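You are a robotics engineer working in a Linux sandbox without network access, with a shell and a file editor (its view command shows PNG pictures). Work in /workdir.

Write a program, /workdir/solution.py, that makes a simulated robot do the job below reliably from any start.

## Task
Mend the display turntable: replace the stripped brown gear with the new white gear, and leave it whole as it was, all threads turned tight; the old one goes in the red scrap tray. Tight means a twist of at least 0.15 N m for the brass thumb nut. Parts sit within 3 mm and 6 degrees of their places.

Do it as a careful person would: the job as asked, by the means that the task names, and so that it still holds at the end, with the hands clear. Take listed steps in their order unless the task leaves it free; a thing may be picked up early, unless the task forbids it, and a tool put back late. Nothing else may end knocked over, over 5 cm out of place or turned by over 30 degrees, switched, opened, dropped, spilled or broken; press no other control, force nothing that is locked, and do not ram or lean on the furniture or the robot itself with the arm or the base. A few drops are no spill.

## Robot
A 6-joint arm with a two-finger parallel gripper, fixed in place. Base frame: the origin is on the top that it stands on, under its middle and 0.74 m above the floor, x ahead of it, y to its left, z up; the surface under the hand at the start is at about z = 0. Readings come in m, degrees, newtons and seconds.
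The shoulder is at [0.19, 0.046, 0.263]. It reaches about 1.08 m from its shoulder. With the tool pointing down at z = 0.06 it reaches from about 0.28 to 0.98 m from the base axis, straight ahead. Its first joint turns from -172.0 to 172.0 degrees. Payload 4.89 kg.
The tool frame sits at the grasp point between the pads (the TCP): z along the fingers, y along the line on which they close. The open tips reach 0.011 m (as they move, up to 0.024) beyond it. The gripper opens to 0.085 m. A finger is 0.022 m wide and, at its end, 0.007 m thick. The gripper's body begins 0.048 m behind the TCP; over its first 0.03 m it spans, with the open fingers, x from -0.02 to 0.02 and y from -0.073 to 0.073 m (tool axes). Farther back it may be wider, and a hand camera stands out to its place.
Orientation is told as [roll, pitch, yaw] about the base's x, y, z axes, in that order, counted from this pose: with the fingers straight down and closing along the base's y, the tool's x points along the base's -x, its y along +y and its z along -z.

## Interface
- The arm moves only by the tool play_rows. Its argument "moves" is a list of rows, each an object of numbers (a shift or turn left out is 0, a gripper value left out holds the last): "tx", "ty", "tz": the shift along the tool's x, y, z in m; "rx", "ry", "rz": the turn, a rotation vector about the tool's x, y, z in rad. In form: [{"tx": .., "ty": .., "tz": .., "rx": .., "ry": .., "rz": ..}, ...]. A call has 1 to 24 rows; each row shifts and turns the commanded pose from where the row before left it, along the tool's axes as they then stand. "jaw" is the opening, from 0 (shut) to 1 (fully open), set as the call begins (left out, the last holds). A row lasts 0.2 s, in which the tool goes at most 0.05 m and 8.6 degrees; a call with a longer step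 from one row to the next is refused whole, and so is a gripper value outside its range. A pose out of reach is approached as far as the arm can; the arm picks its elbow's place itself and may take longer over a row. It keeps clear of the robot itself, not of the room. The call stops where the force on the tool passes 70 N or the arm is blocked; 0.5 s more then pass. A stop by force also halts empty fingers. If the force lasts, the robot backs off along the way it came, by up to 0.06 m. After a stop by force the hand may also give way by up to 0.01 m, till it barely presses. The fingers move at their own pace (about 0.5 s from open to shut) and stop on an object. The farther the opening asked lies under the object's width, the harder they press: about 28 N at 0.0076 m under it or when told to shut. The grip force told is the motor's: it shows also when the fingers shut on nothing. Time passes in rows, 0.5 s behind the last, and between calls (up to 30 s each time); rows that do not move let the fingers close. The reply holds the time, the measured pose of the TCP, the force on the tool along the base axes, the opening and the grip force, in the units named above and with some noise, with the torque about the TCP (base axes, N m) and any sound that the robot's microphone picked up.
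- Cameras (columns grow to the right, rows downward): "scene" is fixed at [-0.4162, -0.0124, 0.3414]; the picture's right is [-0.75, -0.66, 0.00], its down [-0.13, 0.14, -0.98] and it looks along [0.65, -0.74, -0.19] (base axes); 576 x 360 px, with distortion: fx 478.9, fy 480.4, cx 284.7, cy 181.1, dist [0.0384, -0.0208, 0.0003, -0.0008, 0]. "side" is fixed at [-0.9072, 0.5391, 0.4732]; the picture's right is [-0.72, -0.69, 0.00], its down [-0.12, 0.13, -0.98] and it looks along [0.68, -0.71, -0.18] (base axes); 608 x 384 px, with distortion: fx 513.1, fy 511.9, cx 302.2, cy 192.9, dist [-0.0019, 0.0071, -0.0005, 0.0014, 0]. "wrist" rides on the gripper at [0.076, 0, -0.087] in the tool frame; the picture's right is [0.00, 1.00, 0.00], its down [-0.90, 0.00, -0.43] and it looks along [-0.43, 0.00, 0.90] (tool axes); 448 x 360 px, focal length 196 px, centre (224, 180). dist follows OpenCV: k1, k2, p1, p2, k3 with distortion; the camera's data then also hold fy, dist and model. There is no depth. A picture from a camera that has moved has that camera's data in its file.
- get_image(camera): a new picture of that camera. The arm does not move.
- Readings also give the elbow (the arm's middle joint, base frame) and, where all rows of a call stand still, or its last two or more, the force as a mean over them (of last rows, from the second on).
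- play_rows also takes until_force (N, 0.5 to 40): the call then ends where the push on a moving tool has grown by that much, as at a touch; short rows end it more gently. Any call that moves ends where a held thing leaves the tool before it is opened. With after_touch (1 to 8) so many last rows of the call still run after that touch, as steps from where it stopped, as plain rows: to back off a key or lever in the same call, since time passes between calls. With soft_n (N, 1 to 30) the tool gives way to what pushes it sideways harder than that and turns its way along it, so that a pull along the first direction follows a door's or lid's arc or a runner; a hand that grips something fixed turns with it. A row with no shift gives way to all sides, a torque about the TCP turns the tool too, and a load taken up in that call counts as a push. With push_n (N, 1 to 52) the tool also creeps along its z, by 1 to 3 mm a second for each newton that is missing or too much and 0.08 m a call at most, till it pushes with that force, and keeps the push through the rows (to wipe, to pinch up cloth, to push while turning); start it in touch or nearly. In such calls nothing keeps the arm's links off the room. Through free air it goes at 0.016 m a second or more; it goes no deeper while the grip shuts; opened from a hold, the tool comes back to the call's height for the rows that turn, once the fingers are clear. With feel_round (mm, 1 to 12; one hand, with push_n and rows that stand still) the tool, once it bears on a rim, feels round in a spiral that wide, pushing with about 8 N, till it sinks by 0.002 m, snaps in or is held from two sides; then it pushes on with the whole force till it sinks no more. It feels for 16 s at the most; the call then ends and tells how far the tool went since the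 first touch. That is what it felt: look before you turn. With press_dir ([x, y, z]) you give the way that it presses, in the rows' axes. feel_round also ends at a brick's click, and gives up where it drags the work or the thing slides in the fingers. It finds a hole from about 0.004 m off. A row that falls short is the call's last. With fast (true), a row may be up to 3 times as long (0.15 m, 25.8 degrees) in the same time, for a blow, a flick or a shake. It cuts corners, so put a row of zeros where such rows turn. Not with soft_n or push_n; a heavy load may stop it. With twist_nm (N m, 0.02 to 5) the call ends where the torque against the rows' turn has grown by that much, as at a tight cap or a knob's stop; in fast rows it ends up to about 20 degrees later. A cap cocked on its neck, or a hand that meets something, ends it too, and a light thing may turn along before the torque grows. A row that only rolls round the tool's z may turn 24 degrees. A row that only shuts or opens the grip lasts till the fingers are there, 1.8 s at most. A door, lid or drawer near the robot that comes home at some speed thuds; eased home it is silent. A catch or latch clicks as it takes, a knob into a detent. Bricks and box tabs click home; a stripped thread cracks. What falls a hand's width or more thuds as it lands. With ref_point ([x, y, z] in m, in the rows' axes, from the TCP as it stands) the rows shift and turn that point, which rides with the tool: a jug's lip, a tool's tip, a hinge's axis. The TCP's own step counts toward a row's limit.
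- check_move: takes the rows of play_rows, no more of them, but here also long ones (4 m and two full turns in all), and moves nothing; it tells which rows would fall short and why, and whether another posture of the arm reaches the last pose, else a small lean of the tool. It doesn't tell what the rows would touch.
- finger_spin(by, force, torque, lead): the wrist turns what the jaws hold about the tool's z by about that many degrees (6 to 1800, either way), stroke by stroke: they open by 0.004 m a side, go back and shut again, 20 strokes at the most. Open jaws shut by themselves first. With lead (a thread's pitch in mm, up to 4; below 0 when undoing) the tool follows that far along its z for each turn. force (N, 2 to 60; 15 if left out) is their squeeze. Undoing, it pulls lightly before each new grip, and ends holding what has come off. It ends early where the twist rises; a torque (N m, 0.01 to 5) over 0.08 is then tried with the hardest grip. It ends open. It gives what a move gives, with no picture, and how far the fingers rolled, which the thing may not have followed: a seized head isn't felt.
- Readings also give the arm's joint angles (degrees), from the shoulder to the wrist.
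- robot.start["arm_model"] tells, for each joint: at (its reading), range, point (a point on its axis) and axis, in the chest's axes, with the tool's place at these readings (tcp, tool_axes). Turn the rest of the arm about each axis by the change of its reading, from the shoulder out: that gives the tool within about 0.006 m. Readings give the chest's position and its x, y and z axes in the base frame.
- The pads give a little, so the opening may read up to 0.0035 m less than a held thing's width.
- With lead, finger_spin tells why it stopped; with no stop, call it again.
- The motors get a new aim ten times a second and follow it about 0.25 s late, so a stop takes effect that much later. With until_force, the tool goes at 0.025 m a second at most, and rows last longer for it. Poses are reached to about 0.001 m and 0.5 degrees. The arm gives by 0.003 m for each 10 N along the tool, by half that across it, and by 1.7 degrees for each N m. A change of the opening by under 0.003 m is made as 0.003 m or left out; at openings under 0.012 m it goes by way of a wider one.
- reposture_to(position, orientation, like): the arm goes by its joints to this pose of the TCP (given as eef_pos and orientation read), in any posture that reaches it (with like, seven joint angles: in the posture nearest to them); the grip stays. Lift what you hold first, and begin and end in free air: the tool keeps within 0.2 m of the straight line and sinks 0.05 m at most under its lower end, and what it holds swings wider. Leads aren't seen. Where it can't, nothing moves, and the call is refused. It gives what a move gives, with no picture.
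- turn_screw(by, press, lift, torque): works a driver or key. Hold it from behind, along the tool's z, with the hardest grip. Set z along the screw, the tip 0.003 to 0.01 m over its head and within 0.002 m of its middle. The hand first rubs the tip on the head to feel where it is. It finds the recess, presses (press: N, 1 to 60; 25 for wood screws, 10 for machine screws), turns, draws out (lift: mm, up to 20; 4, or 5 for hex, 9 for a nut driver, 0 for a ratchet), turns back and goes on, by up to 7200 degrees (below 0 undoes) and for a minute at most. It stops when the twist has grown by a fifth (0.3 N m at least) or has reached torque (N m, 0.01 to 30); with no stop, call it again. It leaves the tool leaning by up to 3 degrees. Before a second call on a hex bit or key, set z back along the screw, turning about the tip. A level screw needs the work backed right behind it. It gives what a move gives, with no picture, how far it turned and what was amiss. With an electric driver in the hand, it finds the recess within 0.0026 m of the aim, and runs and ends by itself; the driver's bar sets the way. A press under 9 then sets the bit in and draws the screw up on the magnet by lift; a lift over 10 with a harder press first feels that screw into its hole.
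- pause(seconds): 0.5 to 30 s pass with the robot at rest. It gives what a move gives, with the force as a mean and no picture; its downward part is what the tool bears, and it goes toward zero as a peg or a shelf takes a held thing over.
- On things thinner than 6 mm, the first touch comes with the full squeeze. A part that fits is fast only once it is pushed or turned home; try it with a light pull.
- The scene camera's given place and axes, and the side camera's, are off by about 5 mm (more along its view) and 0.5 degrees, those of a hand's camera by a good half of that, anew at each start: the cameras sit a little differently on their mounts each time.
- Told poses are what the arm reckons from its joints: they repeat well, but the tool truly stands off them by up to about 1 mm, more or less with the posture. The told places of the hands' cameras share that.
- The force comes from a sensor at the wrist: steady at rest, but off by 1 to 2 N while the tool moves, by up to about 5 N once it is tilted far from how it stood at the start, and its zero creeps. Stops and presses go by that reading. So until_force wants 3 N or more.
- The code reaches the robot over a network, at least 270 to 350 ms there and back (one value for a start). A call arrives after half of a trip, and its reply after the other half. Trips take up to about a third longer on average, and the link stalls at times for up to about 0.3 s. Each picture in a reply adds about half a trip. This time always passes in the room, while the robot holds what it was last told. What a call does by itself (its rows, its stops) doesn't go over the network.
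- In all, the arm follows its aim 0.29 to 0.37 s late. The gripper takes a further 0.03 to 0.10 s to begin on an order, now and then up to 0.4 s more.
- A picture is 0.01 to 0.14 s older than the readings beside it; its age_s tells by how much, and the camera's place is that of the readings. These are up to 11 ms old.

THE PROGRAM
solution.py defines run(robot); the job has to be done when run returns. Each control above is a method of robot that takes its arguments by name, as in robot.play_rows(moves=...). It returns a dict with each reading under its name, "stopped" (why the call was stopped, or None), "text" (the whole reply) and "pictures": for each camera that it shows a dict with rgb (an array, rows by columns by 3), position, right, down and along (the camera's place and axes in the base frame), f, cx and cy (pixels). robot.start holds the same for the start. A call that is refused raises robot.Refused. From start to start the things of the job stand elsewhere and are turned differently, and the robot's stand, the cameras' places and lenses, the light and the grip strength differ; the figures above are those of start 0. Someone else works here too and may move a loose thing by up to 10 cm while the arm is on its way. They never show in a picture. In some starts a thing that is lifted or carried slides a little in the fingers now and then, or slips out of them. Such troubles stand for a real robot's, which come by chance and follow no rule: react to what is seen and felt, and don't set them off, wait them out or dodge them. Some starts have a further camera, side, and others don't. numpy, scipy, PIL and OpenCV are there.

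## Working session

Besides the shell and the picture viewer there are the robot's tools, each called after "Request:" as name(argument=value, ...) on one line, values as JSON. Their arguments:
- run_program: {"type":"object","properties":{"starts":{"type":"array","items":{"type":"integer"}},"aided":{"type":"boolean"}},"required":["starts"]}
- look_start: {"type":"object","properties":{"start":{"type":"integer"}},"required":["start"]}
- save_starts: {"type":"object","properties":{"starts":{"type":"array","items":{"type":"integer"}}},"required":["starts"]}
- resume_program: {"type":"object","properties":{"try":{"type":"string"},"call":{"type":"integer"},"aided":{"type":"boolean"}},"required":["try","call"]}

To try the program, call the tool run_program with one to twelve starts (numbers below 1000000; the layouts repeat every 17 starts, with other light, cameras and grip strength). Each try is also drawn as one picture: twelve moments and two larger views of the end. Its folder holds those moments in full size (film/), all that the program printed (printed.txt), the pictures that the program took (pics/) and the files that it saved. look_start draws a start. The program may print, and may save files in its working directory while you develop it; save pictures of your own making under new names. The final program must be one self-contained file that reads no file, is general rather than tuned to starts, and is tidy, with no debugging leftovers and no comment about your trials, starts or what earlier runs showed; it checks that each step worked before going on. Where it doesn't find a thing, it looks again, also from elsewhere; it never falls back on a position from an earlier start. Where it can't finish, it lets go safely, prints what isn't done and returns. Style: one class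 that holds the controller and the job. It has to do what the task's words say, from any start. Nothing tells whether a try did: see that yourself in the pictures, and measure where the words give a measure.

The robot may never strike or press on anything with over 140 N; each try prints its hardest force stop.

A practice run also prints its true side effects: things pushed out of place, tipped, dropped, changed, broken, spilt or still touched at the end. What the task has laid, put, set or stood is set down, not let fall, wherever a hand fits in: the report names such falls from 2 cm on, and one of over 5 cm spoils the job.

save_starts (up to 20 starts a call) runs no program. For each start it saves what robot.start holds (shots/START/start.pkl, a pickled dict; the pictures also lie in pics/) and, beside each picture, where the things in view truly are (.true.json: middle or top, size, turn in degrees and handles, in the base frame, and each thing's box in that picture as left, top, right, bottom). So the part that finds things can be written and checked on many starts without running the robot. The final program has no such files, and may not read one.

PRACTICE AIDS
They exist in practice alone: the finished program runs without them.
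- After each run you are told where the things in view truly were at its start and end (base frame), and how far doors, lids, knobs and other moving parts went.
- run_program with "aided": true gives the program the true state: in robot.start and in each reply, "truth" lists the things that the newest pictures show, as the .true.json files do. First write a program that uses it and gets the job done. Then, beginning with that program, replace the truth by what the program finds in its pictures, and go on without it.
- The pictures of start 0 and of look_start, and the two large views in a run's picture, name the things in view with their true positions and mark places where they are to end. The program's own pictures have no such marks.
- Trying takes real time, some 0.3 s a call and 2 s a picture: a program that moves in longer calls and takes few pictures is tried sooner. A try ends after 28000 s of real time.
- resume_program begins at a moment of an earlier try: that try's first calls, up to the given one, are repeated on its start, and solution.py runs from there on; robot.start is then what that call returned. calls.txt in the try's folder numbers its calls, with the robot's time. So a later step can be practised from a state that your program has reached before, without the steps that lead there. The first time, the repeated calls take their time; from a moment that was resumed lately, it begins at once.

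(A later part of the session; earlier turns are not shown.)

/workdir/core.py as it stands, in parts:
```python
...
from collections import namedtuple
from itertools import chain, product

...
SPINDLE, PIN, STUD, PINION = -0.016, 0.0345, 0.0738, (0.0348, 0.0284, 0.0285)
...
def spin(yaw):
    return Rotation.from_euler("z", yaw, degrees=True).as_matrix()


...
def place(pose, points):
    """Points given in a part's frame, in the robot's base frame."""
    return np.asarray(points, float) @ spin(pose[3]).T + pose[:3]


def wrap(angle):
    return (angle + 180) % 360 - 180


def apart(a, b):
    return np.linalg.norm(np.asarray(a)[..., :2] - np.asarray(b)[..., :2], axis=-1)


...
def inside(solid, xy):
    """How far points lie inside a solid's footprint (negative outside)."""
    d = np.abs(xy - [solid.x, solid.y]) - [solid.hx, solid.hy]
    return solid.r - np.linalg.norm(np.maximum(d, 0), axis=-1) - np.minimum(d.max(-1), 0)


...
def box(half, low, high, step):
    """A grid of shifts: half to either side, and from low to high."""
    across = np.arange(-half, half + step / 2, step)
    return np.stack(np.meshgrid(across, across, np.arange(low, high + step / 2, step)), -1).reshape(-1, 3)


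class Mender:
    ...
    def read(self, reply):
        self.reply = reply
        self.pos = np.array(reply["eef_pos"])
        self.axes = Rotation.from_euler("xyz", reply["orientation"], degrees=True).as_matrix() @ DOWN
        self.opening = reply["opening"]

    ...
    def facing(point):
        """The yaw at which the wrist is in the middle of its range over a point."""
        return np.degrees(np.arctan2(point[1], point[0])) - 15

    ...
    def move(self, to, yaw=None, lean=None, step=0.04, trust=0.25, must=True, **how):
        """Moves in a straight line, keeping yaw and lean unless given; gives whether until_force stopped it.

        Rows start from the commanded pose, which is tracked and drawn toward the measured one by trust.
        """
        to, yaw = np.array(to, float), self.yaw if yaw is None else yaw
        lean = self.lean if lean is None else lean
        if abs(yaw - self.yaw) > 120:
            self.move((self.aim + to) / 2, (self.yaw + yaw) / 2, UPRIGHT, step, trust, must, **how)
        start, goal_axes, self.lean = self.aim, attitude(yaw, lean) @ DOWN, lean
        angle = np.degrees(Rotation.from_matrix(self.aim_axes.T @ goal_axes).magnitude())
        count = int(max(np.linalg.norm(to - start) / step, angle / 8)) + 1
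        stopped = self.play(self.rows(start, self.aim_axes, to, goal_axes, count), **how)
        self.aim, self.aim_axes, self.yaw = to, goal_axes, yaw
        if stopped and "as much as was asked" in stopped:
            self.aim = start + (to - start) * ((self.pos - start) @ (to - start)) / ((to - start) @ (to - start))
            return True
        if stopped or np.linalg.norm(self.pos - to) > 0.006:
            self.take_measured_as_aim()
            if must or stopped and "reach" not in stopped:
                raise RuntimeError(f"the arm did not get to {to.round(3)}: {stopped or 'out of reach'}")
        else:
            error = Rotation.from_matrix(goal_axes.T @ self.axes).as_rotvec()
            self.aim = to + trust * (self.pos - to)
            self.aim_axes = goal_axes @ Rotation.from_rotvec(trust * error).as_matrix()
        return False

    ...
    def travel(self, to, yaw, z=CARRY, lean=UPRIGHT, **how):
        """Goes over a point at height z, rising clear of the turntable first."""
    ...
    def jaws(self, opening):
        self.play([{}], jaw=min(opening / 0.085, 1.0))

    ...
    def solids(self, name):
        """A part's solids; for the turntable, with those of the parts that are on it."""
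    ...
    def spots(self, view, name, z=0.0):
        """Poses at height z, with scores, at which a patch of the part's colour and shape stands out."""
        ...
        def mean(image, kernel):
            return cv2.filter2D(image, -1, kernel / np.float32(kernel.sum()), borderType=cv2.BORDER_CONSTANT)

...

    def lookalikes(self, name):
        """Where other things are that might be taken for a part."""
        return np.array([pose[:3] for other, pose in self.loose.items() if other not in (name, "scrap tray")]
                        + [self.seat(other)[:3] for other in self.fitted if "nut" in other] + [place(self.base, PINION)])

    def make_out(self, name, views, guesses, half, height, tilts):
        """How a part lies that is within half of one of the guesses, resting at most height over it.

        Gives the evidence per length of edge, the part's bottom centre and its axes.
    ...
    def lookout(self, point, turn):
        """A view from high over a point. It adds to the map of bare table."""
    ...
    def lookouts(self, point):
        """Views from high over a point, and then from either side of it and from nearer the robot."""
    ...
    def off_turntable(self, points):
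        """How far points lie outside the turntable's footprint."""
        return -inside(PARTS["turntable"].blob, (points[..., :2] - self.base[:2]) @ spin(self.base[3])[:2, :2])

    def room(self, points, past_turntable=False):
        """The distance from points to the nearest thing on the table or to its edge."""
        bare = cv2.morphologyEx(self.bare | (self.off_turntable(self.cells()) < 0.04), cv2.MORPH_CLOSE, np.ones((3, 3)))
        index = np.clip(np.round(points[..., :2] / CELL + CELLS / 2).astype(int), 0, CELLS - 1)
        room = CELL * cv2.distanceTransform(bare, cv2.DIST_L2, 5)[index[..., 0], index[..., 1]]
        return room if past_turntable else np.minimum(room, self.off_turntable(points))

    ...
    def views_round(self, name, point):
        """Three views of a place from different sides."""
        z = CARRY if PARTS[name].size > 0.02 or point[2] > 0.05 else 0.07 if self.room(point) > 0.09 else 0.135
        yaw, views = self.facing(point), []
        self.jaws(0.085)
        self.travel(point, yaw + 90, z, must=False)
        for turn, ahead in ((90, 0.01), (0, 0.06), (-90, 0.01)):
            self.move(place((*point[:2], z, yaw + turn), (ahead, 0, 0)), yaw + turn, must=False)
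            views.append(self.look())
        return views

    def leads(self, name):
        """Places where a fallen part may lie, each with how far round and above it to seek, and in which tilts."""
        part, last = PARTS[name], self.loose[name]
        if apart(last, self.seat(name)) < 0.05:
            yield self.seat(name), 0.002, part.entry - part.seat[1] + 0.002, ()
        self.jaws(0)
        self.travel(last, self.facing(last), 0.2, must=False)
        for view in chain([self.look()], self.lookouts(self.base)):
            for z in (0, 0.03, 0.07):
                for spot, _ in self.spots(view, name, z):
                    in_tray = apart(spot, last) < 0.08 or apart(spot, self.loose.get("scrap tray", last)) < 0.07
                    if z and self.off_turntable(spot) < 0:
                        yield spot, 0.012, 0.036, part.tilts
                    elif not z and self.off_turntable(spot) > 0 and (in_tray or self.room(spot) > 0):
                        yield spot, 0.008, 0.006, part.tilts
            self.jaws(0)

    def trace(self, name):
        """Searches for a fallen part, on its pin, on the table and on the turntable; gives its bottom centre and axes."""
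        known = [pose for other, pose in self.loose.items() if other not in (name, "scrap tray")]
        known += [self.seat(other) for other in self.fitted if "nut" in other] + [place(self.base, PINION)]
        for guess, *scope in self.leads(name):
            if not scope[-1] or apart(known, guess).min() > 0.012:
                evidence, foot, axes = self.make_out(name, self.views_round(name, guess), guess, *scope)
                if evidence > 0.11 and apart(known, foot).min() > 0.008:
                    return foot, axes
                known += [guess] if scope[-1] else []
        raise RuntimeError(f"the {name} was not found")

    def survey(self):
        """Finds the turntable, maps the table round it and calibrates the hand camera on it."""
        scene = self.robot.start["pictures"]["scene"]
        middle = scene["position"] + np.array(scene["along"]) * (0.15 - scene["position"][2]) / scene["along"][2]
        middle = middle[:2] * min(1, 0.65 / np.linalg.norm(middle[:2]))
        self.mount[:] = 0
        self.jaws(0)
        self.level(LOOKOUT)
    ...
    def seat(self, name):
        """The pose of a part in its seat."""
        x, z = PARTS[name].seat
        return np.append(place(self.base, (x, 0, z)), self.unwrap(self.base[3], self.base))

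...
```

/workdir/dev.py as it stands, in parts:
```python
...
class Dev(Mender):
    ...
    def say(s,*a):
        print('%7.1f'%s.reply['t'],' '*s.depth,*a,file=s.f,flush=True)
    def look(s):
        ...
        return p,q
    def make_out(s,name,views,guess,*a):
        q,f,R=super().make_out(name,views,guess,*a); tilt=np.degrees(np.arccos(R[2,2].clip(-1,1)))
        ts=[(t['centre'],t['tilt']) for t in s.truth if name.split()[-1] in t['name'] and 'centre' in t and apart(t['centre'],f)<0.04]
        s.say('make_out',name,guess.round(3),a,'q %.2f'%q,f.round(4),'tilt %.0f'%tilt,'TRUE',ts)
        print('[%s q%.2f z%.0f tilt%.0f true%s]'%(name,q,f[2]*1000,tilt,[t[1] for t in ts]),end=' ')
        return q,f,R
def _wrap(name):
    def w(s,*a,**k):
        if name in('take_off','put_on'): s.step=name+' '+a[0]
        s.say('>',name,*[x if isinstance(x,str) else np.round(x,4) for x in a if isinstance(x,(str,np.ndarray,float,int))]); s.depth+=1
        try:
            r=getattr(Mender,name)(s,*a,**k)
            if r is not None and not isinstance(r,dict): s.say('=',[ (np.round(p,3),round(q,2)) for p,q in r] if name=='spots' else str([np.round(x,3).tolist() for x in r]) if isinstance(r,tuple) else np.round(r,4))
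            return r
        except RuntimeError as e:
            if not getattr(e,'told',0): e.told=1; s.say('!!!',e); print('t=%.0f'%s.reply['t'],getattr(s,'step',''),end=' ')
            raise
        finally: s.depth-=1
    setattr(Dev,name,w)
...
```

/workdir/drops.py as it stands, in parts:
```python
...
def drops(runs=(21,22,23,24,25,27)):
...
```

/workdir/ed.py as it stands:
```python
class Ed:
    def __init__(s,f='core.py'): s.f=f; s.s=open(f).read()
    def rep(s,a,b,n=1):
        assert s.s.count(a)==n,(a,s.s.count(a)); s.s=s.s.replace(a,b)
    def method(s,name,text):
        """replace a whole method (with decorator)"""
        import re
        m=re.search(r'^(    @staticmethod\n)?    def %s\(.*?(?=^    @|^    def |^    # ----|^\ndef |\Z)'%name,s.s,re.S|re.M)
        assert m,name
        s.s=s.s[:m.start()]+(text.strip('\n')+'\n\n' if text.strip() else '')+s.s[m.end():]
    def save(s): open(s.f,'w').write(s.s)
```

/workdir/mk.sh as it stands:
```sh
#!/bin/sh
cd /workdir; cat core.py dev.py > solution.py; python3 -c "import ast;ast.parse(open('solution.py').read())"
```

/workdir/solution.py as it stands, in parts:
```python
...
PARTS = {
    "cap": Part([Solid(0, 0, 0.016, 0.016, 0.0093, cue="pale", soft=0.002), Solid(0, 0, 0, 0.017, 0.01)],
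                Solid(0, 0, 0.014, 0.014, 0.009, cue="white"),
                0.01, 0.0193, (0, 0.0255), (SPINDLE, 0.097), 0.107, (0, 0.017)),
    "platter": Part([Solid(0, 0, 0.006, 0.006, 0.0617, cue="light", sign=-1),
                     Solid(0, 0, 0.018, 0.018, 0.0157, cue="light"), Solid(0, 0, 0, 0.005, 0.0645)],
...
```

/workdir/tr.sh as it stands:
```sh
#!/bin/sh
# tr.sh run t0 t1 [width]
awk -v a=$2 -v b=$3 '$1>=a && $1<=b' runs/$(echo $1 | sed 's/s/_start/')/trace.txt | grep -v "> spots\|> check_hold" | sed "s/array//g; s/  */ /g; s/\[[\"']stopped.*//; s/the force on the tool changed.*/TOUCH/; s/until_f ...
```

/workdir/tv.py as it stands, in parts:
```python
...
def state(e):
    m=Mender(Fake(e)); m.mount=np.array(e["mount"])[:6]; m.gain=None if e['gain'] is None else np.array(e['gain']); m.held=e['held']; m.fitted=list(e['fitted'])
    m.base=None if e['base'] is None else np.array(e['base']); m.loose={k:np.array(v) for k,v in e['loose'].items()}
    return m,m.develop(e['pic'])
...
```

```bash
cd /workdir && cat > t14.py <<'EOF'
from drops import *
import time
from multiprocessing import Pool
D=drops()
def perches(self):
    grid=box(0.084,0,0,0.024)
    return [np.append(place(self.base,(*xy,s.z1)),self.base[3]) for s in self.solids('turntable') if s.sign>0 and s.r+s.hx>0.025 and (s.cue or s.r) for xy in grid[:,:2] if inside(s,xy)>-0.008]
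def one(a):
    k,name=a
    d=D[k]; ms=[state(d['es'][i]) for i in (0,3,4)]; m=ms[0][0]; views=[v for _,v in ms]
    m.loose['x']=np.append(d['c'],0)
    P=perches(m)
    t0=time.time(); q,f,R=m.make_out(name,views,P,0.012,0.004,PARTS[name].tilts); print(k,d['name'],'seek',name,len(P),'  ->',round(q,2),np.degrees(np.arccos(R[2,2].clip(-1,1))).round(),round(time.time()-t0),'local',((f-m.base[:3])@spin(m.base[3])*1000).round(),flush=True)
J=[]
for k,d in enumerate(D):
    m,_=state(d['es'][0])
    if m.off_turntable(d['c'])<0:
        J+=[(k,n) for n in {'cap':['cap'],'platter':[],'near nut':['near nut'],'bridge':['near nut'],'brown gear':['white gear'],'white gear':['white gear']}[d['name']]]
print(len(J))
with Pool() as p: p.map(one,J[::2][:14],1)
EOF
OMP_NUM_THREADS=1 python3 t14.py
```

```text
15
0 cap seek cap 102   -> 0.01 92.0 33 local [65.  3. 71.]
12 cap seek cap 102   -> 0.05 92.0 33 local [64.  0. 72.]
31 bridge seek near nut 58   -> 0.02 95.0 40 local [-17.  36.  40.]
34 brown gear seek white gear 58   -> 0.14 136.0 51 local [-15.  -1.  62.]
38 cap seek cap 102   -> 0.03 92.0 31 local [65.  1. 71.]
49 bridge seek near nut 58   -> 0.02 85.0 40 local [-12. -15.  50.]
56 cap seek cap 102   -> 0.02 92.0 32 local [65. -5. 72.]
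66 cap seek cap 102   -> 0.21 87.0 32 local [ 47. -22.  93.]
```

```bash
cd /workdir && python3 - <<'EOF'
from ed import Ed
e=Ed()
e.method('rays','')
e.method('lookalikes','''
    def lookalikes(self, name):
        """Where other things are that might be taken for a part."""
        fixed = [PINION] + [(SPINDLE, 0, 0)] * ("gear" in name)
        fixed += [(PARTS[other].seat[0], 0, 0) for other in self.fitted if "nut" in other and name != "bridge"]
        loose = [pose[:3] for other, pose in self.loose.items() if other not in (name, "scrap tray")]
        return np.vstack([place(self.base, fixed), *loose])
''')
e.method('leads','''
    def leads(self, name):
        """Where to seek a fallen part, the likeliest first: guesses, how far round and over them, and in which tilts."""
        part, last = PARTS[name], self.loose[name]
        tried = list(self.lookalikes(name))

        def on_table(view, least):
            for spot, score in self.spots(view, name):
                in_tray = apart(spot, last) < 0.08 or apart(spot, self.loose.get("scrap tray", last)) < 0.07
                fresh = score > least and apart(tried, spot).min() > 0.012
                if fresh and self.off_turntable(spot) > 0 and (in_tray or self.room(spot) > 0):
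                    tried.append(spot[:3])
                    yield [spot], 0.008, 0.006, part.tilts
                    self.jaws(0)

        if apart(last, self.seat(name)) < 0.05:
            yield [self.seat(name)], 0.002, part.entry - part.seat[1] + 0.002, ()
        self.jaws(0)
        self.travel(last, self.facing(last), 0.2, must=False)
        yield from on_table(self.look(), 0.4)
        for turn in (90, 0, -90):
            yield from on_table(self.lookout(self.base, turn), 0.4)
        yield self.perches(name), 0.012, 0.004 if part.size < 0.025 else 0.024, part.tilts
        self.jaws(0)
        for view in self.lookouts(self.base):
            yield from on_table(view, 0.2)

    def perches(self, name):
        """Places all over the turntable on which a fallen part may have come to rest."""
        if PARTS[name].size >= 0.025:
            return [self.seat(name) + (x, y, 0.004, turn) for x, y in product((-0.024, 0, 0.024), repeat=2)
                    for turn in ([0] if PARTS[name].blob.r else range(-24, 25, 8))]
        return [np.append(place(self.base, (x, y, s.z1)), 0) for x, y, _ in box(0.084, 0, 0, 0.024)
                for s in self.solids("turntable")
                if s.sign > 0 and s.r + s.hx > 0.025 and inside(s, np.array([x, y])) > -0.008]
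''')
e.method('trace','''
    def trace(self, name):
        """Searches for a fallen part, on its pin, on the table and on the turntable; gives its bottom centre and axes."""
        for guesses, *scope in self.leads(name):
            evidence, foot, axes = self.make_out(name, self.views_round(name, np.mean(guesses, 0)), guesses, *scope)
            if evidence > 0.1:
                return foot, axes
        raise RuntimeError(f"the {name} was not found")
''')
e.rep('from itertools import chain, product','from itertools import product')
e.rep("point[2] > 0.05 else 0.07","point[2] > 0.03 else 0.07")
e.save()
s=open('dev.py').read()
a=s.index('    def make_out'); b=s.index('def _wrap')
s=s[:a]+'''    def make_out(s,name,views,guess,*a):
        q,f,R=super().make_out(name,views,guess,*a)
        if f is None: s.say('make_out nothing'); return q,f,R
        tilt=np.degrees(np.arccos(R[2,2].clip(-1,1)))
        ts=[(t['centre'],t['tilt']) for t in s.truth if name.split()[-1] in t['name'] and 'centre' in t and apart(t['centre'],f)<0.04]
        s.say('make_out',name,len(guess),guess[0].round(3),a,'q %.2f'%q,f.round(4),'tilt %.0f'%tilt,'TRUE',ts)
        print('[%s q%.2f z%.0f tilt%.0f true%s]'%(name,q,f[2]*1000,tilt,[t[1] for t in ts]),end=' ')
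        return q,f,R
'''+s[b:]
open('dev.py','w').write(s)
EOF
./mk.sh; cat > t15.py <<'EOF'
from drops import *
import time
D=drops()
for k,d in enumerate(D):
    m,_=state(d['es'][0])
    if d['name'] in('bridge','platter') and m.off_turntable(d['c'])<0:
        print(k,d['name'],d['mode'],d['t']['tilt'],((d['c']-m.base[:3])@spin(m.base[3])).round(3),wrap(d['t']['yaw']-m.base[3]).round())
d=D[1]; m,_=state(d['es'][0]); print([len(m.perches(n)) for n in PARTS if PARTS[n].seat])
for k in (7,31):
    d=D[k]; name=d['name']; ms=[state(d['es'][i]) for i in (0,3,4)]; m=ms[0][0]; views=[v for _,v in ms]
    if name not in('bridge','platter'): continue
    t0=time.time(); q,f,R=m.make_out(name,views,m.perches(name),0.012,0.024,PARTS[name].tilts); print(k,name,round(q,2),((f-m.base[:3])@spin(m.base[3])*1000).round(),time.time()-t0)
EOF
python3 t15.py
```

```text
9 platter seat 0 [-0.02 -0.    0.09] -0.0
14 platter seat 0 [-0.02 -0.    0.09] -1.0
25 platter seat 0 [-0.02 -0.    0.09] -0.0
31 bridge seat 0 [-0.   -0.    0.06] -0.0
33 bridge beside 170 [0.06 0.04 0.03] -16.0
45 platter seat 0 [-0.02  0.    0.09] 0.0
49 bridge seat 0 [-0.    0.    0.06] -0.0
73 platter seat 0 [-0.01  0.    0.09] 2.0
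[102, 9, 102, 102, 63, 102, 102]
31 bridge 0.35 [-1.  0. 51.] 199.59264945983887
```

```bash
cd /workdir && python3 - <<'EOF'
from ed import Ed
e=Ed()
e.rep("product((-0.024, 0, 0.024), repeat=2)","product((-0.012, 0.012), repeat=2)")
e.rep("range(-24, 25, 8))]","range(-16, 17, 8))]")
e.save()
EOF
./mk.sh
```

```text
(no output)
```

Request:
run_program(starts=[28,29,30,31], aided=true)

```text
start 28: the program ran to its end; ended at 1645 s after 840 calls; force stops 0; side effects: none; picture: runs/018_start28/film.png
truly, at the start (base frame, m): turntable base middle [0.308, -0.476, 0.054], turned -82.0 degrees; large blue gear middle [0.306, -0.46, 0.053], turned -82.0 degrees; new white gear middle [0.301, -0.21, 0.014], turned -56.0 degrees; red gear bridge middle [0.308, -0.476, 0.061], turned -82.0 degrees; turntable platter middle [0.306, -0.46, 0.087], turned -82.0 degrees; brass thumb nut middle [0.297, -0.403, 0.066], turned -82.0 degrees; brass thumb nut middle [0.319, -0.549, 0.066], turned -82.0 degrees; white spindle cap middle [0.306, -0.46, 0.106], turned -82.0 degrees; stripped brown gear middle [0.315, -0.51, 0.039], turned -82.0 degrees; red scrap tray top [0.278, -0.752, 0.004], turned -105.0 degrees; red scrap tray middle [0.278, -0.752, 0.011], turned -105.0 degrees; turntable leaflet middle [0.526, -0.456, 0.133], turned -88.0 degrees
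truly, at the end (base frame, m): turntable base middle [0.311, -0.474, 0.054], turned -81.0 degrees; large blue gear middle [0.308, -0.458, 0.053], turned -81.0 degrees; new white gear middle [0.301, -0.21, 0.014], turned -56.0 degrees; red gear bridge middle [0.035, -0.746, 0.01], turned -82.0 degrees; turntable platter middle [0.14, -0.611, 0.009], turned -82.0 degrees; brass thumb nut middle [0.08, -0.506, 0.007], turned -84.0 degrees; brass thumb nut middle [0.02, -0.58, 0.007], turned -85.0 degrees; white spindle cap middle [0.14, -0.491, 0.009], turned -82.0 degrees; stripped brown gear middle [0.28, -0.752, 0.014], turned -100.0 degrees; red scrap tray top [0.278, -0.752, 0.004], turned -105.0 degrees; blue spares tray middle [0.3, -0.188, 0.006], turned -113.0 degrees
t=694 take_off brown gear Trouble: the scrap tray was not found.
[brown gear q0.09 z4 tilt0 true[0]] [brown gear q0.10 z45 tilt90 true[]] [brown gear q-0.09 z15 tilt90 true[]] [brown gear q-0.22 z14 tilt90 true[]] [brown gear q-0.08 z18 tilt85 true[]] [brown gear q-0.09 z23 tilt95 true[]] [brown gear q0.11 z14 tilt90 true[]] t=900 take_off brown gear Trouble: the brown gear lies out of reach.
[brown gear q0.09 z4 tilt0 true[0]] [brown gear q0.10 z43 tilt128 true[]] [brown gear q-0.22 z16 tilt90 true[]] [brown gear q-0.03 z15 tilt128 true[]] [brown gear q-0.07 z22 tilt136 true[]] [brown gear q-0.14 z17 tilt85 true[]] [brown gear q0.02 z18 tilt180 true[]] [brown gear q-0.15 z27 tilt132 true[]] [brown gear q-0.22 z24 tilt90 true[]] [brown gear q-0.17 z13 tilt85 true[]] [brown gear q-0.19 z14 tilt85 true[]] [brown gear q-0.02 z17 tilt90 true[]] t=1228 take_off brown gear Trouble: the brown gear was not found.
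[brown gear q0.10 z5 tilt0 true[0]] [brown gear q0.09 z43 tilt95 true[]] [brown gear q-0.11 z14 tilt90 true[]] [brown gear q-0.05 z15 tilt95 true[]] [brown gear q-0.22 z24 tilt95 true[]] [brown gear q-0.09 z23 tilt136 true[]] [brown gear q-0.20 z25 tilt85 true[]] [brown gear q0.17 z22 tilt85 true[]] t=1448 take_off brown gear Trouble: the brown gear lies out of reach.
[brown gear q0.09 z3 tilt0 true[0]] [brown gear q0.10 z43 tilt95 true[]] [brown gear q-0.18 z22 tilt90 true[]] [brown gear q0.04 z26 tilt136 true[]] [brown gear q-0.02 z22 tilt136 true[]] [brown gear q0.13 z25 tilt95 true[]] t=1638 take_off brown gear Trouble: the brown gear lies out of reach.
Not done: take the brown gear off; put the white gear on; put the bridge on; put the far nut on; put the near nut on; put the platter on; put the cap on.
finished t=1645

start 29: the program ran to its end; ended at 1221 s after 547 calls; force stops 0; side effects: none; picture: runs/018_start29/film.png
truly, at the start (base frame, m): turntable base middle [0.331, -0.676, 0.054], turned -61.0 degrees; large blue gear middle [0.323, -0.662, 0.053], turned -61.0 degrees; new white gear middle [0.298, -0.373, 0.014], turned -111.0 degrees; red gear bridge middle [0.331, -0.676, 0.061], turned -61.0 degrees; turntable platter middle [0.323, -0.662, 0.087], turned -61.0 degrees; brass thumb nut middle [0.295, -0.611, 0.066], turned -61.0 degrees; brass thumb nut middle [0.367, -0.741, 0.066], turned -61.0 degrees; white spindle cap middle [0.323, -0.662, 0.106], turned -61.0 degrees; stripped brown gear middle [0.349, -0.705, 0.039], turned -61.0 degrees; red scrap tray top [0.278, -0.921, 0.004], turned -91.0 degrees; blue spares tray middle [0.328, -0.384, 0.006], turned -64.0 degrees; blue t-shirt middle [0.287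, -0.092, 0.046], its own corners (two of the hem, then the upper outer ends) [[0.293, -0.065, 0.046], [0.195, -0.104, 0.001], [0.272, -0.067, 0.001], [0.353, -0.208, 0.001]], the middle of its top edge [0.277, -0.123, 0.008], 12% lying open; turntable leaflet middle [0.571, -0.686, 0.133], turned -90.0 degrees
truly, at the end (base frame, m): turntable base middle [0.332, -0.673, 0.054], turned -61.0 degrees; large blue gear middle [0.324, -0.659, 0.053], turned -61.0 degrees; new white gear middle [0.349, -0.703, 0.039], turned -104.0 degrees; red gear bridge middle [0.333, -0.673, 0.061], turned -61.0 degrees; turntable platter middle [0.325, -0.659, 0.087], turned -61.0 degrees; brass thumb nut middle [0.368, -0.738, 0.066], turned -62.0 degrees; brass thumb nut middle [0.296, -0.608, 0.066], turned -72.0 degrees; white spindle cap middle [0.325, -0.659, 0.106], turned -60.0 degrees; stripped brown gear middle [0.279, -0.898, 0.014], turned -13.0 degrees; red scrap tray top [0.278, -0.921, 0.004], turned -91.0 degrees; turntable leaflet middle [0.571, -0.686, 0.133], turned -90.0 degrees; red scrap tray middle [0.278, -0.921, 0.011], turned -91.0 degrees; blue spares tray middle [0.328, -0.384, 0.006], turned -64.0 degrees
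The far nut bears a twist of 0.22 N m.
The near nut bears a twist of 0.27 N m.
The turntable is mended.
finished t=1221

start 30: the program ran to its end; ended at 1351 s after 643 calls; force stops 0; side effects: tt worn is still touched; picture: runs/018_start30/film.png
truly, at the start (base frame, m): turntable base middle [0.652, 0.206, 0.054], turned 42.0 degrees; large blue gear middle [0.64, 0.195, 0.053], turned 42.0 degrees; new white gear middle [0.351, 0.353, 0.014], turned 142.0 degrees; red gear bridge middle [0.652, 0.206, 0.061], turned 42.0 degrees; turntable platter middle [0.64, 0.195, 0.087], turned 42.0 degrees; brass thumb nut middle [0.597, 0.157, 0.066], turned 42.0 degrees; brass thumb nut middle [0.707, 0.255, 0.066], turned 42.0 degrees; white spindle cap middle [0.64, 0.195, 0.106], turned 42.0 degrees; stripped brown gear middle [0.677, 0.23, 0.039], turned 42.0 degrees; red scrap tray top [0.873, 0.302, 0.004], turned -12.0 degrees; turntable leaflet middle [0.545, 0.519, 0.133], turned 1.0 degrees; blue spares tray middle [0.342, 0.315, 0.006], turned 27.0 degrees
truly, at the end (base frame, m): turntable base middle [0.652, 0.206, 0.054], turned 42.0 degrees; large blue gear middle [0.64, 0.195, 0.053], turned 42.0 degrees; new white gear middle [0.351, 0.353, 0.014], turned 142.0 degrees; red gear bridge middle [0.483, 0.035, 0.01], turned 42.0 degrees; turntable platter middle [0.514, 0.319, 0.009], turned 42.0 degrees; brass thumb nut middle [0.724, 0.035, 0.007], turned 57.0 degrees; brass thumb nut middle [0.83, 0.125, 0.007], turned 43.0 degrees; white spindle cap middle [0.769, 0.079, 0.009], turned 42.0 degrees; stripped brown gear middle [0.512, 0.159, 0.348], turned -31.0 degrees; red scrap tray top [0.878, 0.305,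 0.004], turned -15.0 degrees; blue spares tray middle [0.342, 0.315, 0.006], turned 27.0 degrees
t=665 take_off brown gear Trouble: the scrap tray was not found.
[brown gear q0.14 z0 tilt0 true[0]] t=782 take_off brown gear Trouble: the scrap tray was not found.
t=853 take_off brown gear Trouble: the scrap tray was not found.
t=924 take_off brown gear Trouble: the scrap tray was not found.
t=995 take_off brown gear Trouble: the scrap tray was not found.
t=1066 take_off brown gear Trouble: the scrap tray was not found.
t=1137 take_off brown gear Trouble: the scrap tray was not found.
t=1208 take_off brown gear Trouble: the scrap tray was not found.
t=1280 take_off brown gear Trouble: the scrap tray was not found.
t=1350 take_off brown gear Trouble: the scrap tray was not found.
Not done: take the brown gear off; put the white gear on; put the bridge on; put the far nut on; put the near nut on; put the platter on; put the cap on.
finished t=1350

start 31: the program ran to its end; ended at 897 s after 433 calls; force stops 0; side effects: none; picture: runs/018_start31/film.png
truly, at the start (base frame, m): turntable base middle [0.193, -0.631, 0.054], turned -86.0 degrees; large blue gear middle [0.192, -0.615, 0.053], turned -86.0 degrees; new white gear middle [0.357, -0.44, 0.014], turned 122.0 degrees; red gear bridge middle [0.193, -0.631, 0.061], turned -86.0 degrees; turntable platter middle [0.192, -0.615, 0.087], turned -86.0 degrees; brass thumb nut middle [0.188, -0.557, 0.066], turned -86.0 degrees; brass thumb nut middle [0.198, -0.705, 0.066], turned -86.0 degrees; white spindle cap middle [0.192, -0.615, 0.106], turned -86.0 degrees; stripped brown gear middle [0.197, -0.665, 0.039], turned -86.0 degrees; red scrap tray top [0.268, -0.869, 0.004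], turned -75.0 degrees; blue spares tray middle [0.339, -0.434, 0.006], turned -96.0 degrees; turntable leaflet middle [0.53, -0.587, 0.133], turned -89.0 degrees
truly, at the end (base frame, m): turntable base middle [0.193, -0.628, 0.054], turned -86.0 degrees; large blue gear middle [0.193, -0.613, 0.053], turned -86.0 degrees; new white gear middle [0.357, -0.44, 0.014], turned 122.0 degrees; red gear bridge middle [0.349, -0.641, 0.01], turned -86.0 degrees; turntable platter middle [0.019, -0.746, 0.009], turned -86.0 degrees; brass thumb nut middle [0.155, -0.429, 0.007], turned -86.0 degrees; brass thumb nut middle [0.095, -0.835, 0.007], turned -84.0 degrees; white spindle cap middle [0.02, -0.626, 0.009], turned -86.0 degrees; stripped brown gear middle [0.272, -0.94, 0.014], turned -175.0 degrees; red scrap tray top [0.273, -0.894, 0.004], turned -74.0 degrees; red scrap tray middle [0.273, -0.894, 0.011], turned -74.0 degrees; yellow duster middle [0.243, -1.176, 0.016], its own corners [[0.288, -1.143, 0.001], [0.353, -1.23, 0.001], [0.149, -1.136, 0.005], [0.131, -1.103, 0.011]], 24% lying open; turntable leaflet middle [0.53, -0.587, 0.133], turned -89.0 degrees
t=669 take_off brown gear Trouble: the scrap tray was not found.
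[brown gear q0.11 z-2 tilt0 true[0]] t=716 take_off brown gear Trouble: the fingers missed the brown gear.
[brown gear q0.19 z2 tilt0 true[0]] t=772 take_off brown gear Trouble: the fingers missed the brown gear.
[brown gear q0.17 z4 tilt0 true[0]] t=830 take_off brown gear Trouble: the fingers missed the brown gear.
[brown gear q0.16 z-4 tilt0 true[0]] t=887 take_off brown gear Trouble: the fingers missed the brown gear.
Not done: take the brown gear off; put the white gear on; put the bridge on; put the far nut on; put the near nut on; put the platter on; put the cap on.
finished t=897
```

```bash
cd /workdir; for s in 28 30 31; do echo == $s; awk '/> scrap/{f=1} f' runs/018_start$s/trace.txt | grep -v "> spots" | sed "s/array//g; s/  */ /g; s/\[[\"']stopped.*//; s/the force on the tool changed.*/TOUCH/; s/until_force/uf/; s/'//g" | cut -c1-150 | head -34; done
```

```text
== 28
 599.8 > scrap
 599.8 > find scrap tray 0.22
 603.0 . 11 {} 0.3426 -0.7386 0.2191 | -0.2 -0.3 5.8 F 0.6 1.1 0.8 Mz 0.0 op 0.0148 
 603.0 look #14 inspect/find/scrap
 603.0 TRUE in hand [-0.5 0.7 2.4] tilt 0 yaw 0
 603.0 > recognise scrap tray [ 0.283 -0.7443 0. 75.6259]
 603.0 = [(([ 0.28 , -0.751, 0. , 78. ]), 0.88)]
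 603.0 fit 1 [ 279.4 -751.1 0. 75.3] d [-0.5 -0.5 0. -2.7] q 0.52 
 603.0 fit 1 [ 279.4 -751.1 0. 75.3] d [-3.6 -6.7 0. -0.3] q 0.52 
 603.0 = [ 0.2794 -0.7511 0. 75.3108]
 603.0 = [ 0.2794 -0.7511 0. 75.3108]
 603.0 > lay_down [ 0.2794 -0.7511 0. ] -99.5966 0.004 [0. 0. 0.]
 608.4 . 14 {} 0.2793 -0.7508 0.1547 | -0.1 0.3 -99.4 F -0.7 1.2 0.2 Mz 0.0 op 0.0148 
 610.0 . 3 {} 0.2792 -0.752 0.0727 | -0.1 0.2 -99.8 F 0.1 1.2 0.7 Mz 0.01 op 0.0148 
 613.8 . 19 {uf: 4.0} 0.2791 -0.752 0.0353 | -0.1 0.2 -99.8 F -0.4 1.2 1.9 Mz 0.01 op 0.0148 stopped in row 15: TOUCH
 615.2 . 1 {jaw: 0.315} 0.2791 -0.7519 0.0352 | -0.1 0.3 -99.8 F -0.5 1.3 1.0 Mz 0.03 op 0.0268 
 616.6 . 2 {} 0.279 -0.7515 0.0754 | -0.1 0.2 -99.8 F -0.5 1.2 0.4 Mz 0.0 op 0.0268 
 618.1 . 2 {} 0.2793 -0.7514 0.1551 | -0.1 0.2 -99.8 F -0.8 0.5 1.1 Mz -0.01 op 0.0268 
 619.3 . 1 {} 0.2792 -0.7516 0.1548 | -0.1 0.3 -99.8 F -0.8 0.5 0.8 Mz 0.0 op 0.0268 
 619.3 > find scrap tray 0.22
 623.1 . 14 {} 0.3397 -0.7453 0.2197 | -0.2 0.0 5.3 F -0.3 1.1 1.2 Mz -0.01 op 0.0268 
 623.1 look #15 inspect/find/scrap
 623.1 > recognise scrap tray [ 0.2794 -0.7511 0. 75.3108]
 623.1 = [(([ 0.282, -0.752, 0. , 78. ]), 0.82)]
 626.9 . 8 {} 0.3117 -0.4727 0.37 | -0.1 -0.2 18.4 F -0.7 1.6 0.8 Mz -0.01 op 0.0268 
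 626.9 look #16 lookout/lookouts/guesses/find
 626.9 > recognise scrap tray [ 0.2794 -0.7511 0. 75.3108]
 626.9 = [(([ 0.281, -0.752, 0. , 78. ]), 0.81)]
 631.4 . 12 {} 0.3115 -0.4732 0.3696 | 0.0 0.0 -71.6 F -0.4 0.0 1.0 Mz 0.0 op 0.0268 
 631.4 look #17 lookout/lookouts/guesses/find
 631.4 > recognise scrap tray [ 0.2794 -0.7511 0. 75.3108]
 631.4 = [(([ 0.283, -0.742, 0. , 78. ]), 0.38), (([ 4.30e-02, -7.37e-01, 0.00e+00, 5.40e+01]), 0.37)]
 635.8 . 12 {} 0.3114 -0.4731 0.3695 | -0.1 0.0 -161.8 F -0.3 0.7 0.5 Mz 0.0 op 0.0268 
 635.8 look #18 lookout/lookouts/guesses/find
== 30
 584.3 > scrap
 584.3 > find scrap tray 0.22
 586.7 . 7 {} 0.8673 0.3624 0.2183 | 0.3 -0.1 94.2 F -0.1 0.2 -1.2 Mz 0.0 op 0.0148 
 586.7 look #14 inspect/find/scrap
 586.7 TRUE in hand [-1.3 1.4 0.2] tilt 0 yaw 1
 586.7 > recognise scrap tray [ 0.8709 0.3029 0. 78.2635]
 586.7 = [(([ 0.875, 0.303, 0. , 78. ]), 0.9)]
 586.7 fit 1 [874.5 301. 0. 77.9] d [-0. -2.1 0. -0.1] q 0.49 
 586.7 fit 1 [874.5 301. 0. 77.9] d [ 3.6 -2. 0. -0.3] q 0.49 
 586.7 = [ 0.8745 0.301 0. 77.9357]
 586.7 = [ 0.8745 0.301 0. 77.9357]
 586.7 > lay_down [0.8745 0.301 0. ] 93.9909 0.004 [-0. 0. 0.]
 589.7 . 3 {} 0.8746 0.3012 0.1546 | 0.0 0.0 93.8 F 0.3 0.9 -0.3 Mz 0.01 op 0.0148 
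 591.3 . 3 {} 0.8754 0.3009 0.0722 | -0.1 0.0 93.8 F 0.2 0.6 -0.1 Mz 0.01 op 0.0148 
 595.0 . 19 {uf: 4.0} 0.8753 0.3007 0.0376 | 0.0 0.0 93.8 F 0.4 1.0 0.7 Mz 0.02 op 0.0148 stopped in row 14: TOUCH
 596.5 . 1 {jaw: 0.315} 0.8752 0.3007 0.0376 | 0.0 0.1 93.8 F 0.0 0.9 0.0 Mz 0.0 op 0.0268 
 597.9 . 2 {} 0.8749 0.3007 0.0775 | 0.0 0.1 93.8 F 0.1 0.2 -0.8 Mz 0.0 op 0.0268 
 599.3 . 2 {} 0.8748 0.3008 0.1546 | -0.1 0.1 93.8 F 0.0 0.2 -0.6 Mz -0.01 op 0.0268 
 600.5 . 1 {} 0.8747 0.3008 0.1551 | 0.0 0.1 93.8 F 0.0 0.1 -0.8 Mz 0.0 op 0.0268 
 600.5 > find scrap tray 0.22
 602.1 . 3 {} 0.8706 0.3607 0.2205 | -0.1 0.1 93.8 F 0.3 0.1 -0.5 Mz -0.02 op 0.0268 
 602.1 look #15 inspect/find/scrap
 602.1 > recognise scrap tray [ 0.8745 0.301 0. 77.9357]
 602.1 = [(([ 0.874, 0.305, 0. , 78. ]), 0.82)]
 605.7 . 8 {} 0.6535 0.2064 0.3703 | 0.0 -0.1 92.8 F -0.3 0.3 -0.6 Mz 0.0 op 0.0268 
 605.7 look #16 lookout/lookouts/guesses/find
 605.7 > recognise scrap tray [ 0.8745 0.301 0. 77.9357]
 605.7 = [(([ 0.877, 0.301, 0. , 78. ]), 0.79), (([4.87e-01, 4.60e-02, 0.00e+00, 8.40e+01]), 0.3)]
 610.1 . 12 {} 0.6534 0.206 0.3699 | 0.1 -0.1 2.4 F 0.0 0.8 -0.3 Mz 0.0 op 0.0268 
 610.1 look #17 lookout/lookouts/guesses/find
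 610.1 > recognise scrap tray [ 0.8745 0.301 0. 77.9357]
 610.1 = [(([ 0.873, 0.302, 0. , 78. ]), 0.41), (([ 0.503, 0.052, 0. , 12. ]), 0.28)]
 610.1 fit 1 [516.3 54.9 0. 38.7] d [13.4 2.8 0. 26.7] q 0.00 
 614.5 . 12 {} 0.6537 0.206 0.3696 | 0.1 0.0 -87.8 F 0.1 0.1 -0.7 Mz 0.0 op 0.0268 
== 31
 583.3 > scrap
 583.3 > find scrap tray 0.22
 587.0 . 12 {} 0.3304 -0.8633 0.2182 | -0.4 -0.3 2.3 F 0.0 -0.7 -1.3 Mz 0.01 op 0.0147 
 587.0 look #14 inspect/find/scrap
 587.0 TRUE in hand [0.7 1.3 0.3] tilt 1 yaw 0
 587.0 > recognise scrap tray [ 0.2711 -0.8685 0. 15.1361]
 587.0 = [(([ 0.27, -0.87, 0. , 12. ]), 0.89), (([ 0.345, -0.645, 0. , 48. ]), 0.27)]
 587.0 fit 1 [ 267.7 -867. 0. 15.5] d [-2.2 2.5 0. 3.5] q 0.50 
 587.0 fit 1 [ 267.7 -867. 0. 15.5] d [-3.4 1.5 0. 0.3] q 0.50 
 587.0 = [ 0.2677 -0.867 0. 15.4798]
 587.0 = [ 0.2677 -0.867 0. 15.4798]
 587.0 > lay_down [ 0.2677 -0.867 0. ] -72.8381 0.004 [0. 0. 0.]
 591.6 . 10 {} 0.2676 -0.8677 0.1546 | -0.1 0.0 -72.7 F 0.2 -1.1 -0.9 Mz 0.0 op 0.0147 
 593.2 . 3 {} 0.2679 -0.867 0.072 | -0.1 0.0 -72.7 F -0.6 -1.3 -1.1 Mz 0.01 op 0.0147 
 597.0 . 19 {uf: 4.0} 0.2676 -0.8671 0.0379 | -0.1 0.0 -72.7 F 0.0 -1.6 -0.2 Mz 0.0 op 0.0147 stopped in row 14: TOUCH
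 598.4 . 1 {jaw: 0.314} 0.2676 -0.8671 0.0379 | -0.1 0.0 -72.7 F 0.2 -1.5 -0.8 Mz 0.0 op 0.0269 
 599.6 . 1 {} 0.2678 -0.8673 0.0779 | -0.1 0.0 -72.7 F -0.2 -1.0 -1.0 Mz -0.01 op 0.0269 
 601.1 . 2 {} 0.2677 -0.867 0.1551 | -0.1 0.0 -72.7 F -0.2 -1.0 -1.1 Mz 0.0 op 0.0269 
 602.4 . 1 {} 0.2678 -0.8668 0.1552 | -0.1 0.0 -72.7 F 0.1 -1.5 -1.4 Mz 0.0 op 0.0269 
 602.4 > find scrap tray 0.22
 605.4 . 10 {} 0.3269 -0.8633 0.2194 | -0.3 -0.1 2.5 F 0.0 -0.5 -0.5 Mz -0.01 op 0.0269 
 605.4 look #15 inspect/find/scrap
 605.4 > recognise scrap tray [ 0.2677 -0.867 0. 15.4798]
 605.4 = [(([ 0.272, -0.865, 0. , 18. ]), 0.81), (([ 0.347, -0.645, 0. , 48. ]), 0.27)]
 609.2 . 8 {} 0.195 -0.6272 0.3709 | -0.1 -0.2 2.3 F -0.3 -1.0 -0.3 Mz 0.01 op 0.0269 
 609.2 look #16 lookout/lookouts/guesses/find
 609.2 > recognise scrap tray [ 0.2677 -0.867 0. 15.4798]
 609.2 = [(([ 0.272, -0.866, 0. , 12. ]), 0.79), (([ 0.342, -0.641, 0. , 48. ]), 0.25)]
 613.7 . 12 {} 0.1948 -0.6275 0.3707 | 0.0 -0.1 -88.2 F 0.4 -1.2 -1.0 Mz 0.01 op 0.0269 
 613.7 look #17 lookout/lookouts/guesses/find
 613.7 > recognise scrap tray [ 0.2677 -0.867 0. 15.4798]
 613.7 = [(([ 0.27 , -0.859, 0. , 12. ]), 0.41), (([ 0.345, -0.634, 0. , 48. ]), 0.26)]
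 618.1 . 12 {} 0.1948 -0.6271 0.3702 | -0.1 -0.2 -177.9 F -0.2 -0.9 -1.3 Mz 0.0 op 0.0269 
 618.1 look #18 lookout/lookouts/guesses/find
```

```bash
cd /workdir && cat t4.py
```

```text
from tv import *
import sys
ims=[]
for a in sys.argv[1:]:
    r,idx=a.split(':'); L=load('runs/'+r.replace('s','_start'))
    for i in idx.split(','):
        im=L[int(i)]['pic']['rgb'].copy(); cv2.putText(im,a.split(':')[0]+'#'+i,(5,350),0,.7,(255,255,0),2); ims.append(im)
sheet(ims,4 if len(ims)>6 else 3)
```

```bash
cd /workdir && grep -h "make_out" runs/018_start28/trace.txt | cut -c1-190 | head -9; ./tr.sh 018s31 669 775 150 | grep -v "recognise\|fit 1\|look #" | head -60
```

```text
  717.8    make_out brown gear 1 [ 0.281 -0.752  0.     0.   ] (0.008, 0.006, (90, 132, 180)) q 0.09 [ 0.2804 -0.7511  0.004 ] tilt 0 TRUE [([0.28, -0.752, 0.014], 0)]
  759.1    make_out brown gear 58 [ 0.24  -0.399  0.029  0.   ] (0.012, 0.004, (90, 132, 180)) q 0.10 [ 0.2435 -0.4192  0.045 ] tilt 90 TRUE []
  814.1    make_out brown gear 1 [ 0.01  -0.187  0.     0.   ] (0.008, 0.006, (90, 132, 180)) q -0.09 [ 0.0032 -0.2014  0.0155] tilt 90 TRUE []
  842.4    make_out brown gear 1 [ 0.137 -0.113  0.     0.   ] (0.008, 0.006, (90, 132, 180)) q -0.22 [ 0.1512 -0.1203  0.014 ] tilt 90 TRUE []
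  859.0    make_out brown gear 1 [ 0.108 -0.201  0.     0.   ] (0.008, 0.006, (90, 132, 180)) q -0.08 [ 0.1171 -0.1839  0.0181] tilt 85 TRUE []
  884.2    make_out brown gear 1 [ 0.128 -0.182  0.     0.   ] (0.008, 0.006, (90, 132, 180)) q -0.09 [ 0.1165 -0.1839  0.0234] tilt 95 TRUE []
  900.4    make_out brown gear 1 [ 0.079 -0.182  0.     0.   ] (0.008, 0.006, (90, 132, 180)) q 0.11 [ 0.0917 -0.1694  0.014 ] tilt 90 TRUE []
  930.8    make_out brown gear 1 [ 0.281 -0.749  0.     0.   ] (0.008, 0.006, (90, 132, 180)) q 0.09 [ 0.2804 -0.7512  0.004 ] tilt 0 TRUE [([0.28, -0.752, 0.014], 0)]
  964.1    make_out brown gear 58 [ 0.24  -0.399  0.029  0.   ] (0.012, 0.004, (90, 132, 180)) q 0.10 [ 0.3408 -0.4936  0.0435] tilt 128 TRUE []
 671.1 . 1 {jaw: 0.458} 0.1503 -0.4842 0.3704 | -0.1 0.0 -177.6 F -1.1 -0.6 -0.5 Mz 0.0 op 0.0389 
 671.1 > retrieve brown gear
 671.1 > trace brown gear
 672.5 . 1 {jaw: 0.0} 0.1503 -0.4842 0.3704 | -0.1 0.0 -177.6 F -1.2 -0.7 -0.6 Mz 0.0 op 0.0 
 676.1 . 12 {} 0.2683 -0.8671 0.2003 | 0.1 -0.2 -87.7 F -0.3 -1.4 0.1 Mz 0.01 op 0.0 
 676.1 = [(([ 0.269, -0.867, 0. , 0. ]), 0.7), (([ 0.348, -0.715, 0. , 0. ]), 0.44), (([ 0.094, -0.835, 0. , 0. ]), 0.25), (([ 0.094, -0.832, 0. , 0. 
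 678.5 . 1 {jaw: 1.0} 0.2681 -0.867 0.2001 | 0.1 -0.2 -87.7 F 0.3 -1.2 0.2 Mz 0.0 op 0.0851 
 682.0 . 12 {} 0.2691 -0.8664 0.1551 | 0.0 -0.1 2.4 F -0.1 -0.8 -0.7 Mz 0.01 op 0.0851 
 683.1 . 1 {} 0.2698 -0.8672 0.1345 | 0.0 -0.1 2.3 F -0.7 -0.5 -0.7 Mz 0.01 op 0.0851 
 684.3 . 1 {} 0.2794 -0.8659 0.1348 | 0.0 -0.1 2.3 F 0.1 -1.3 -0.8 Mz -0.01 op 0.0851 
 687.4 . 12 {} 0.275 -0.8943 0.1342 | -0.2 -0.1 -42.5 F 0.2 -1.2 -0.9 Mz 0.01 op 0.0851 [out of reach, approached as far as the arm can: row 7 (row 7:
 690.8 . 9 {} 0.2675 -0.8811 0.1344 | 0.0 0.0 -110.4 F 0.4 -0.9 -0.6 Mz 0.01 op 0.0851 
 693.5 . 9 {} 0.2589 -0.8681 0.1361 | 0.1 0.1 -177.8 F 0.5 -0.8 -0.2 Mz 0.0 op 0.0851 
 693.5 make_out brown gear 1 [ 0.269 -0.867 0. 0. ] (0.008, 0.006, (90, 132, 180)) q 0.11 [ 0.2699 -0.8676 -0.002 ] tilt 0 TRUE [([0.269, -0.868, 0.01
 693.5 = [[0.27, -0.868, -0.002], [[1.0, 0.0, 0.0], [0.0, 1.0, 0.0], [0.0, 0.0, 1.0]]]
 693.5 > seize brown gear [ 0.2699 -0.8676 -0.002 ] [[1. 0. 0.]
 700.6 . 1 {} 0.2593 -0.8677 0.1549 | 0.1 0.1 -177.6 F 0.2 -0.4 -0.3 Mz 0.0 op 0.0851 
 703.5 . 9 {} 0.2762 -0.856 0.1557 | 0.1 -35.4 -116.1 F -0.4 -1.3 -2.4 Mz -0.02 op 0.0851 
 703.5 > grasp brown gear [ 0.2756 -0.856 0.0231] -116.1646 [-31.4136 15.4333 -0. ] 0.038
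 704.7 . 1 {jaw: 0.588} 0.2759 -0.8568 0.1549 | 0.1 -34.9 -116.2 F -0.2 -1.6 -2.0 Mz -0.04 op 0.0499 
 710.4 . 23 {uf: 8} 0.2764 -0.8564 0.0428 | 0.1 -34.9 -116.2 F 0.1 -1.7 -1.2 Mz -0.06 op 0.0499 
 712.5 . 5 {uf: 5} 0.2766 -0.8567 0.0284 | 0.1 -34.8 -116.2 F 0.5 -1.5 -0.4 Mz -0.08 op 0.0499 stopped in row 5: TOUCH
 713.7 . 1 {} 0.2764 -0.8567 0.0292 | 0.1 -34.8 -116.2 F -0.7 -1.9 -1.3 Mz -0.01 op 0.0499 
 715.8 . 1 {jaw: 0.0} 0.2762 -0.8572 0.0308 | 0.4 -35.0 -116.3 F 0.5 -1.9 0.8 Mz -0.05 op 0.0 
 715.8 !!! the fingers missed the brown gear
 715.8 > clear_hand
 717.3 . 1 {jaw: 0.141} 0.2762 -0.8573 0.0312 | 0.3 -35.1 -116.3 F 0.0 -1.2 1.4 Mz -0.05 op 0.012 
 724.5 . 25 {uf: 12} 0.2765 -0.8558 0.1537 | -0.5 -0.1 -116.1 F -0.7 0.0 -0.1 Mz -0.01 op 0.012 
 724.5 > retrieve brown gear
 724.5 > trace brown gear
 725.9 . 1 {jaw: 0.0} 0.2763 -0.856 0.1538 | -0.5 -0.1 -116.1 F -0.6 -0.3 0.0 Mz -0.01 op 0.0 
 727.7 . 4 {} 0.2701 -0.8664 0.1985 | -0.3 0.1 -87.6 F -0.1 -0.3 -0.9 Mz 0.0 op 0.0 
 727.7 = [(([ 0.268, -0.891, 0. , 0. ]), 0.69), (([ 0.352, -0.716, 0. , 0. ]), 0.46), (([ 0.096, -0.836, 0. , 0. ]), 0.24), (([ 0.096, -0.833, 0. , 0.
 730.3 . 1 {jaw: 1.0} 0.2703 -0.8663 0.1986 | -0.4 0.1 -87.7 F -0.5 -0.4 -0.8 Mz 0.0 op 0.0849 
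 733.8 . 12 {} 0.2677 -0.8908 0.1544 | 0.0 0.2 1.5 F -0.3 -2.3 -0.8 Mz 0.0 op 0.0849 
 735.0 . 1 {} 0.2685 -0.8902 0.1347 | 0.0 0.2 1.6 F -1.0 -0.4 -0.2 Mz 0.01 op 0.0849 
 736.2 . 1 {} 0.2779 -0.8899 0.1347 | 0.0 0.3 1.6 F -0.1 0.1 -1.3 Mz 0.0 op 0.0849 
 738.1 . 12 {} 0.277 -0.8936 0.1346 | -0.3 0.2 -5.8 F -0.4 -1.5 -0.9 Mz -0.01 op 0.0849 [out of reach, approached as far as the arm can: row 2 (row 2:
 742.0 . 11 {} 0.2673 -0.8926 0.135 | 0.0 0.1 -92.2 F 0.6 -0.7 -0.8 Mz -0.01 op 0.0849 
 745.3 . 11 {} 0.2578 -0.8918 0.1341 | 0.0 0.1 -178.1 F 0.4 -0.7 -1.0 Mz 0.0 op 0.0849 
 745.3 make_out brown gear 1 [ 0.268 -0.891 0. 0. ] (0.008, 0.006, (90, 132, 180)) q 0.19 [ 0.2689 -0.8898 0.002 ] tilt 0 TRUE [([0.269, -0.89, 0.014]
 745.3 = [[0.269, -0.89, 0.002], [[1.0, 0.0, 0.0], [0.0, 1.0, 0.0], [0.0, 0.0, 1.0]]]
 745.3 > seize brown gear [ 0.2689 -0.8898 0.002 ] [[1. 0. 0.]
 754.8 . 1 {} 0.2578 -0.8919 0.1544 | 0.1 0.1 -178.1 F -0.2 -0.9 -0.6 Mz -0.01 op 0.0849 
 757.4 . 8 {} 0.2595 -0.8858 0.155 | -0.1 0.2 -117.1 F -0.2 -1.0 0.3 Mz 0.0 op 0.0849 
 760.3 . 9 {} 0.2613 -0.8793 0.1548 | 0.0 -35.2 -56.0 F 0.7 -0.2 -2.8 Mz -0.04 op 0.0849 
 760.3 > grasp brown gear [ 0.2617 -0.879 0.0271] -56.1646 [-29.0724 -19.4883 -0. ] 0.038
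 762.1 . 1 {jaw: 0.588} 0.2613 -0.8793 0.1547 | 0.1 -35.3 -56.1 F 0.4 -0.5 -2.7 Mz -0.02 op 0.0499 
 767.5 . 22 {uf: 8} 0.2616 -0.8793 0.0472 | 0.1 -35.3 -56.1 F 0.2 -0.4 -1.9 Mz 0.01 op 0.0499 
 769.6 . 6 {uf: 5} 0.2615 -0.8792 0.0283 | 0.1 -35.3 -56.1 F 0.9 0.2 -0.1 Mz -0.08 op 0.0499 
 772.1 . 1 {jaw: 0.0} 0.2617 -0.8792 0.0307 | 0.1 -35.1 -56.3 F 0.9 0.4 4.6 Mz -0.06 op 0.034 
 772.1 !!! the fingers missed the brown gear
 772.1 > clear_hand
 774.0 . 1 {jaw: 0.541} 0.2616 -0.879 0.0306 | 0.0 -35.1 -56.3 F 0.9 0.0 -1.5 Mz -0.08 op 0.0455 
```

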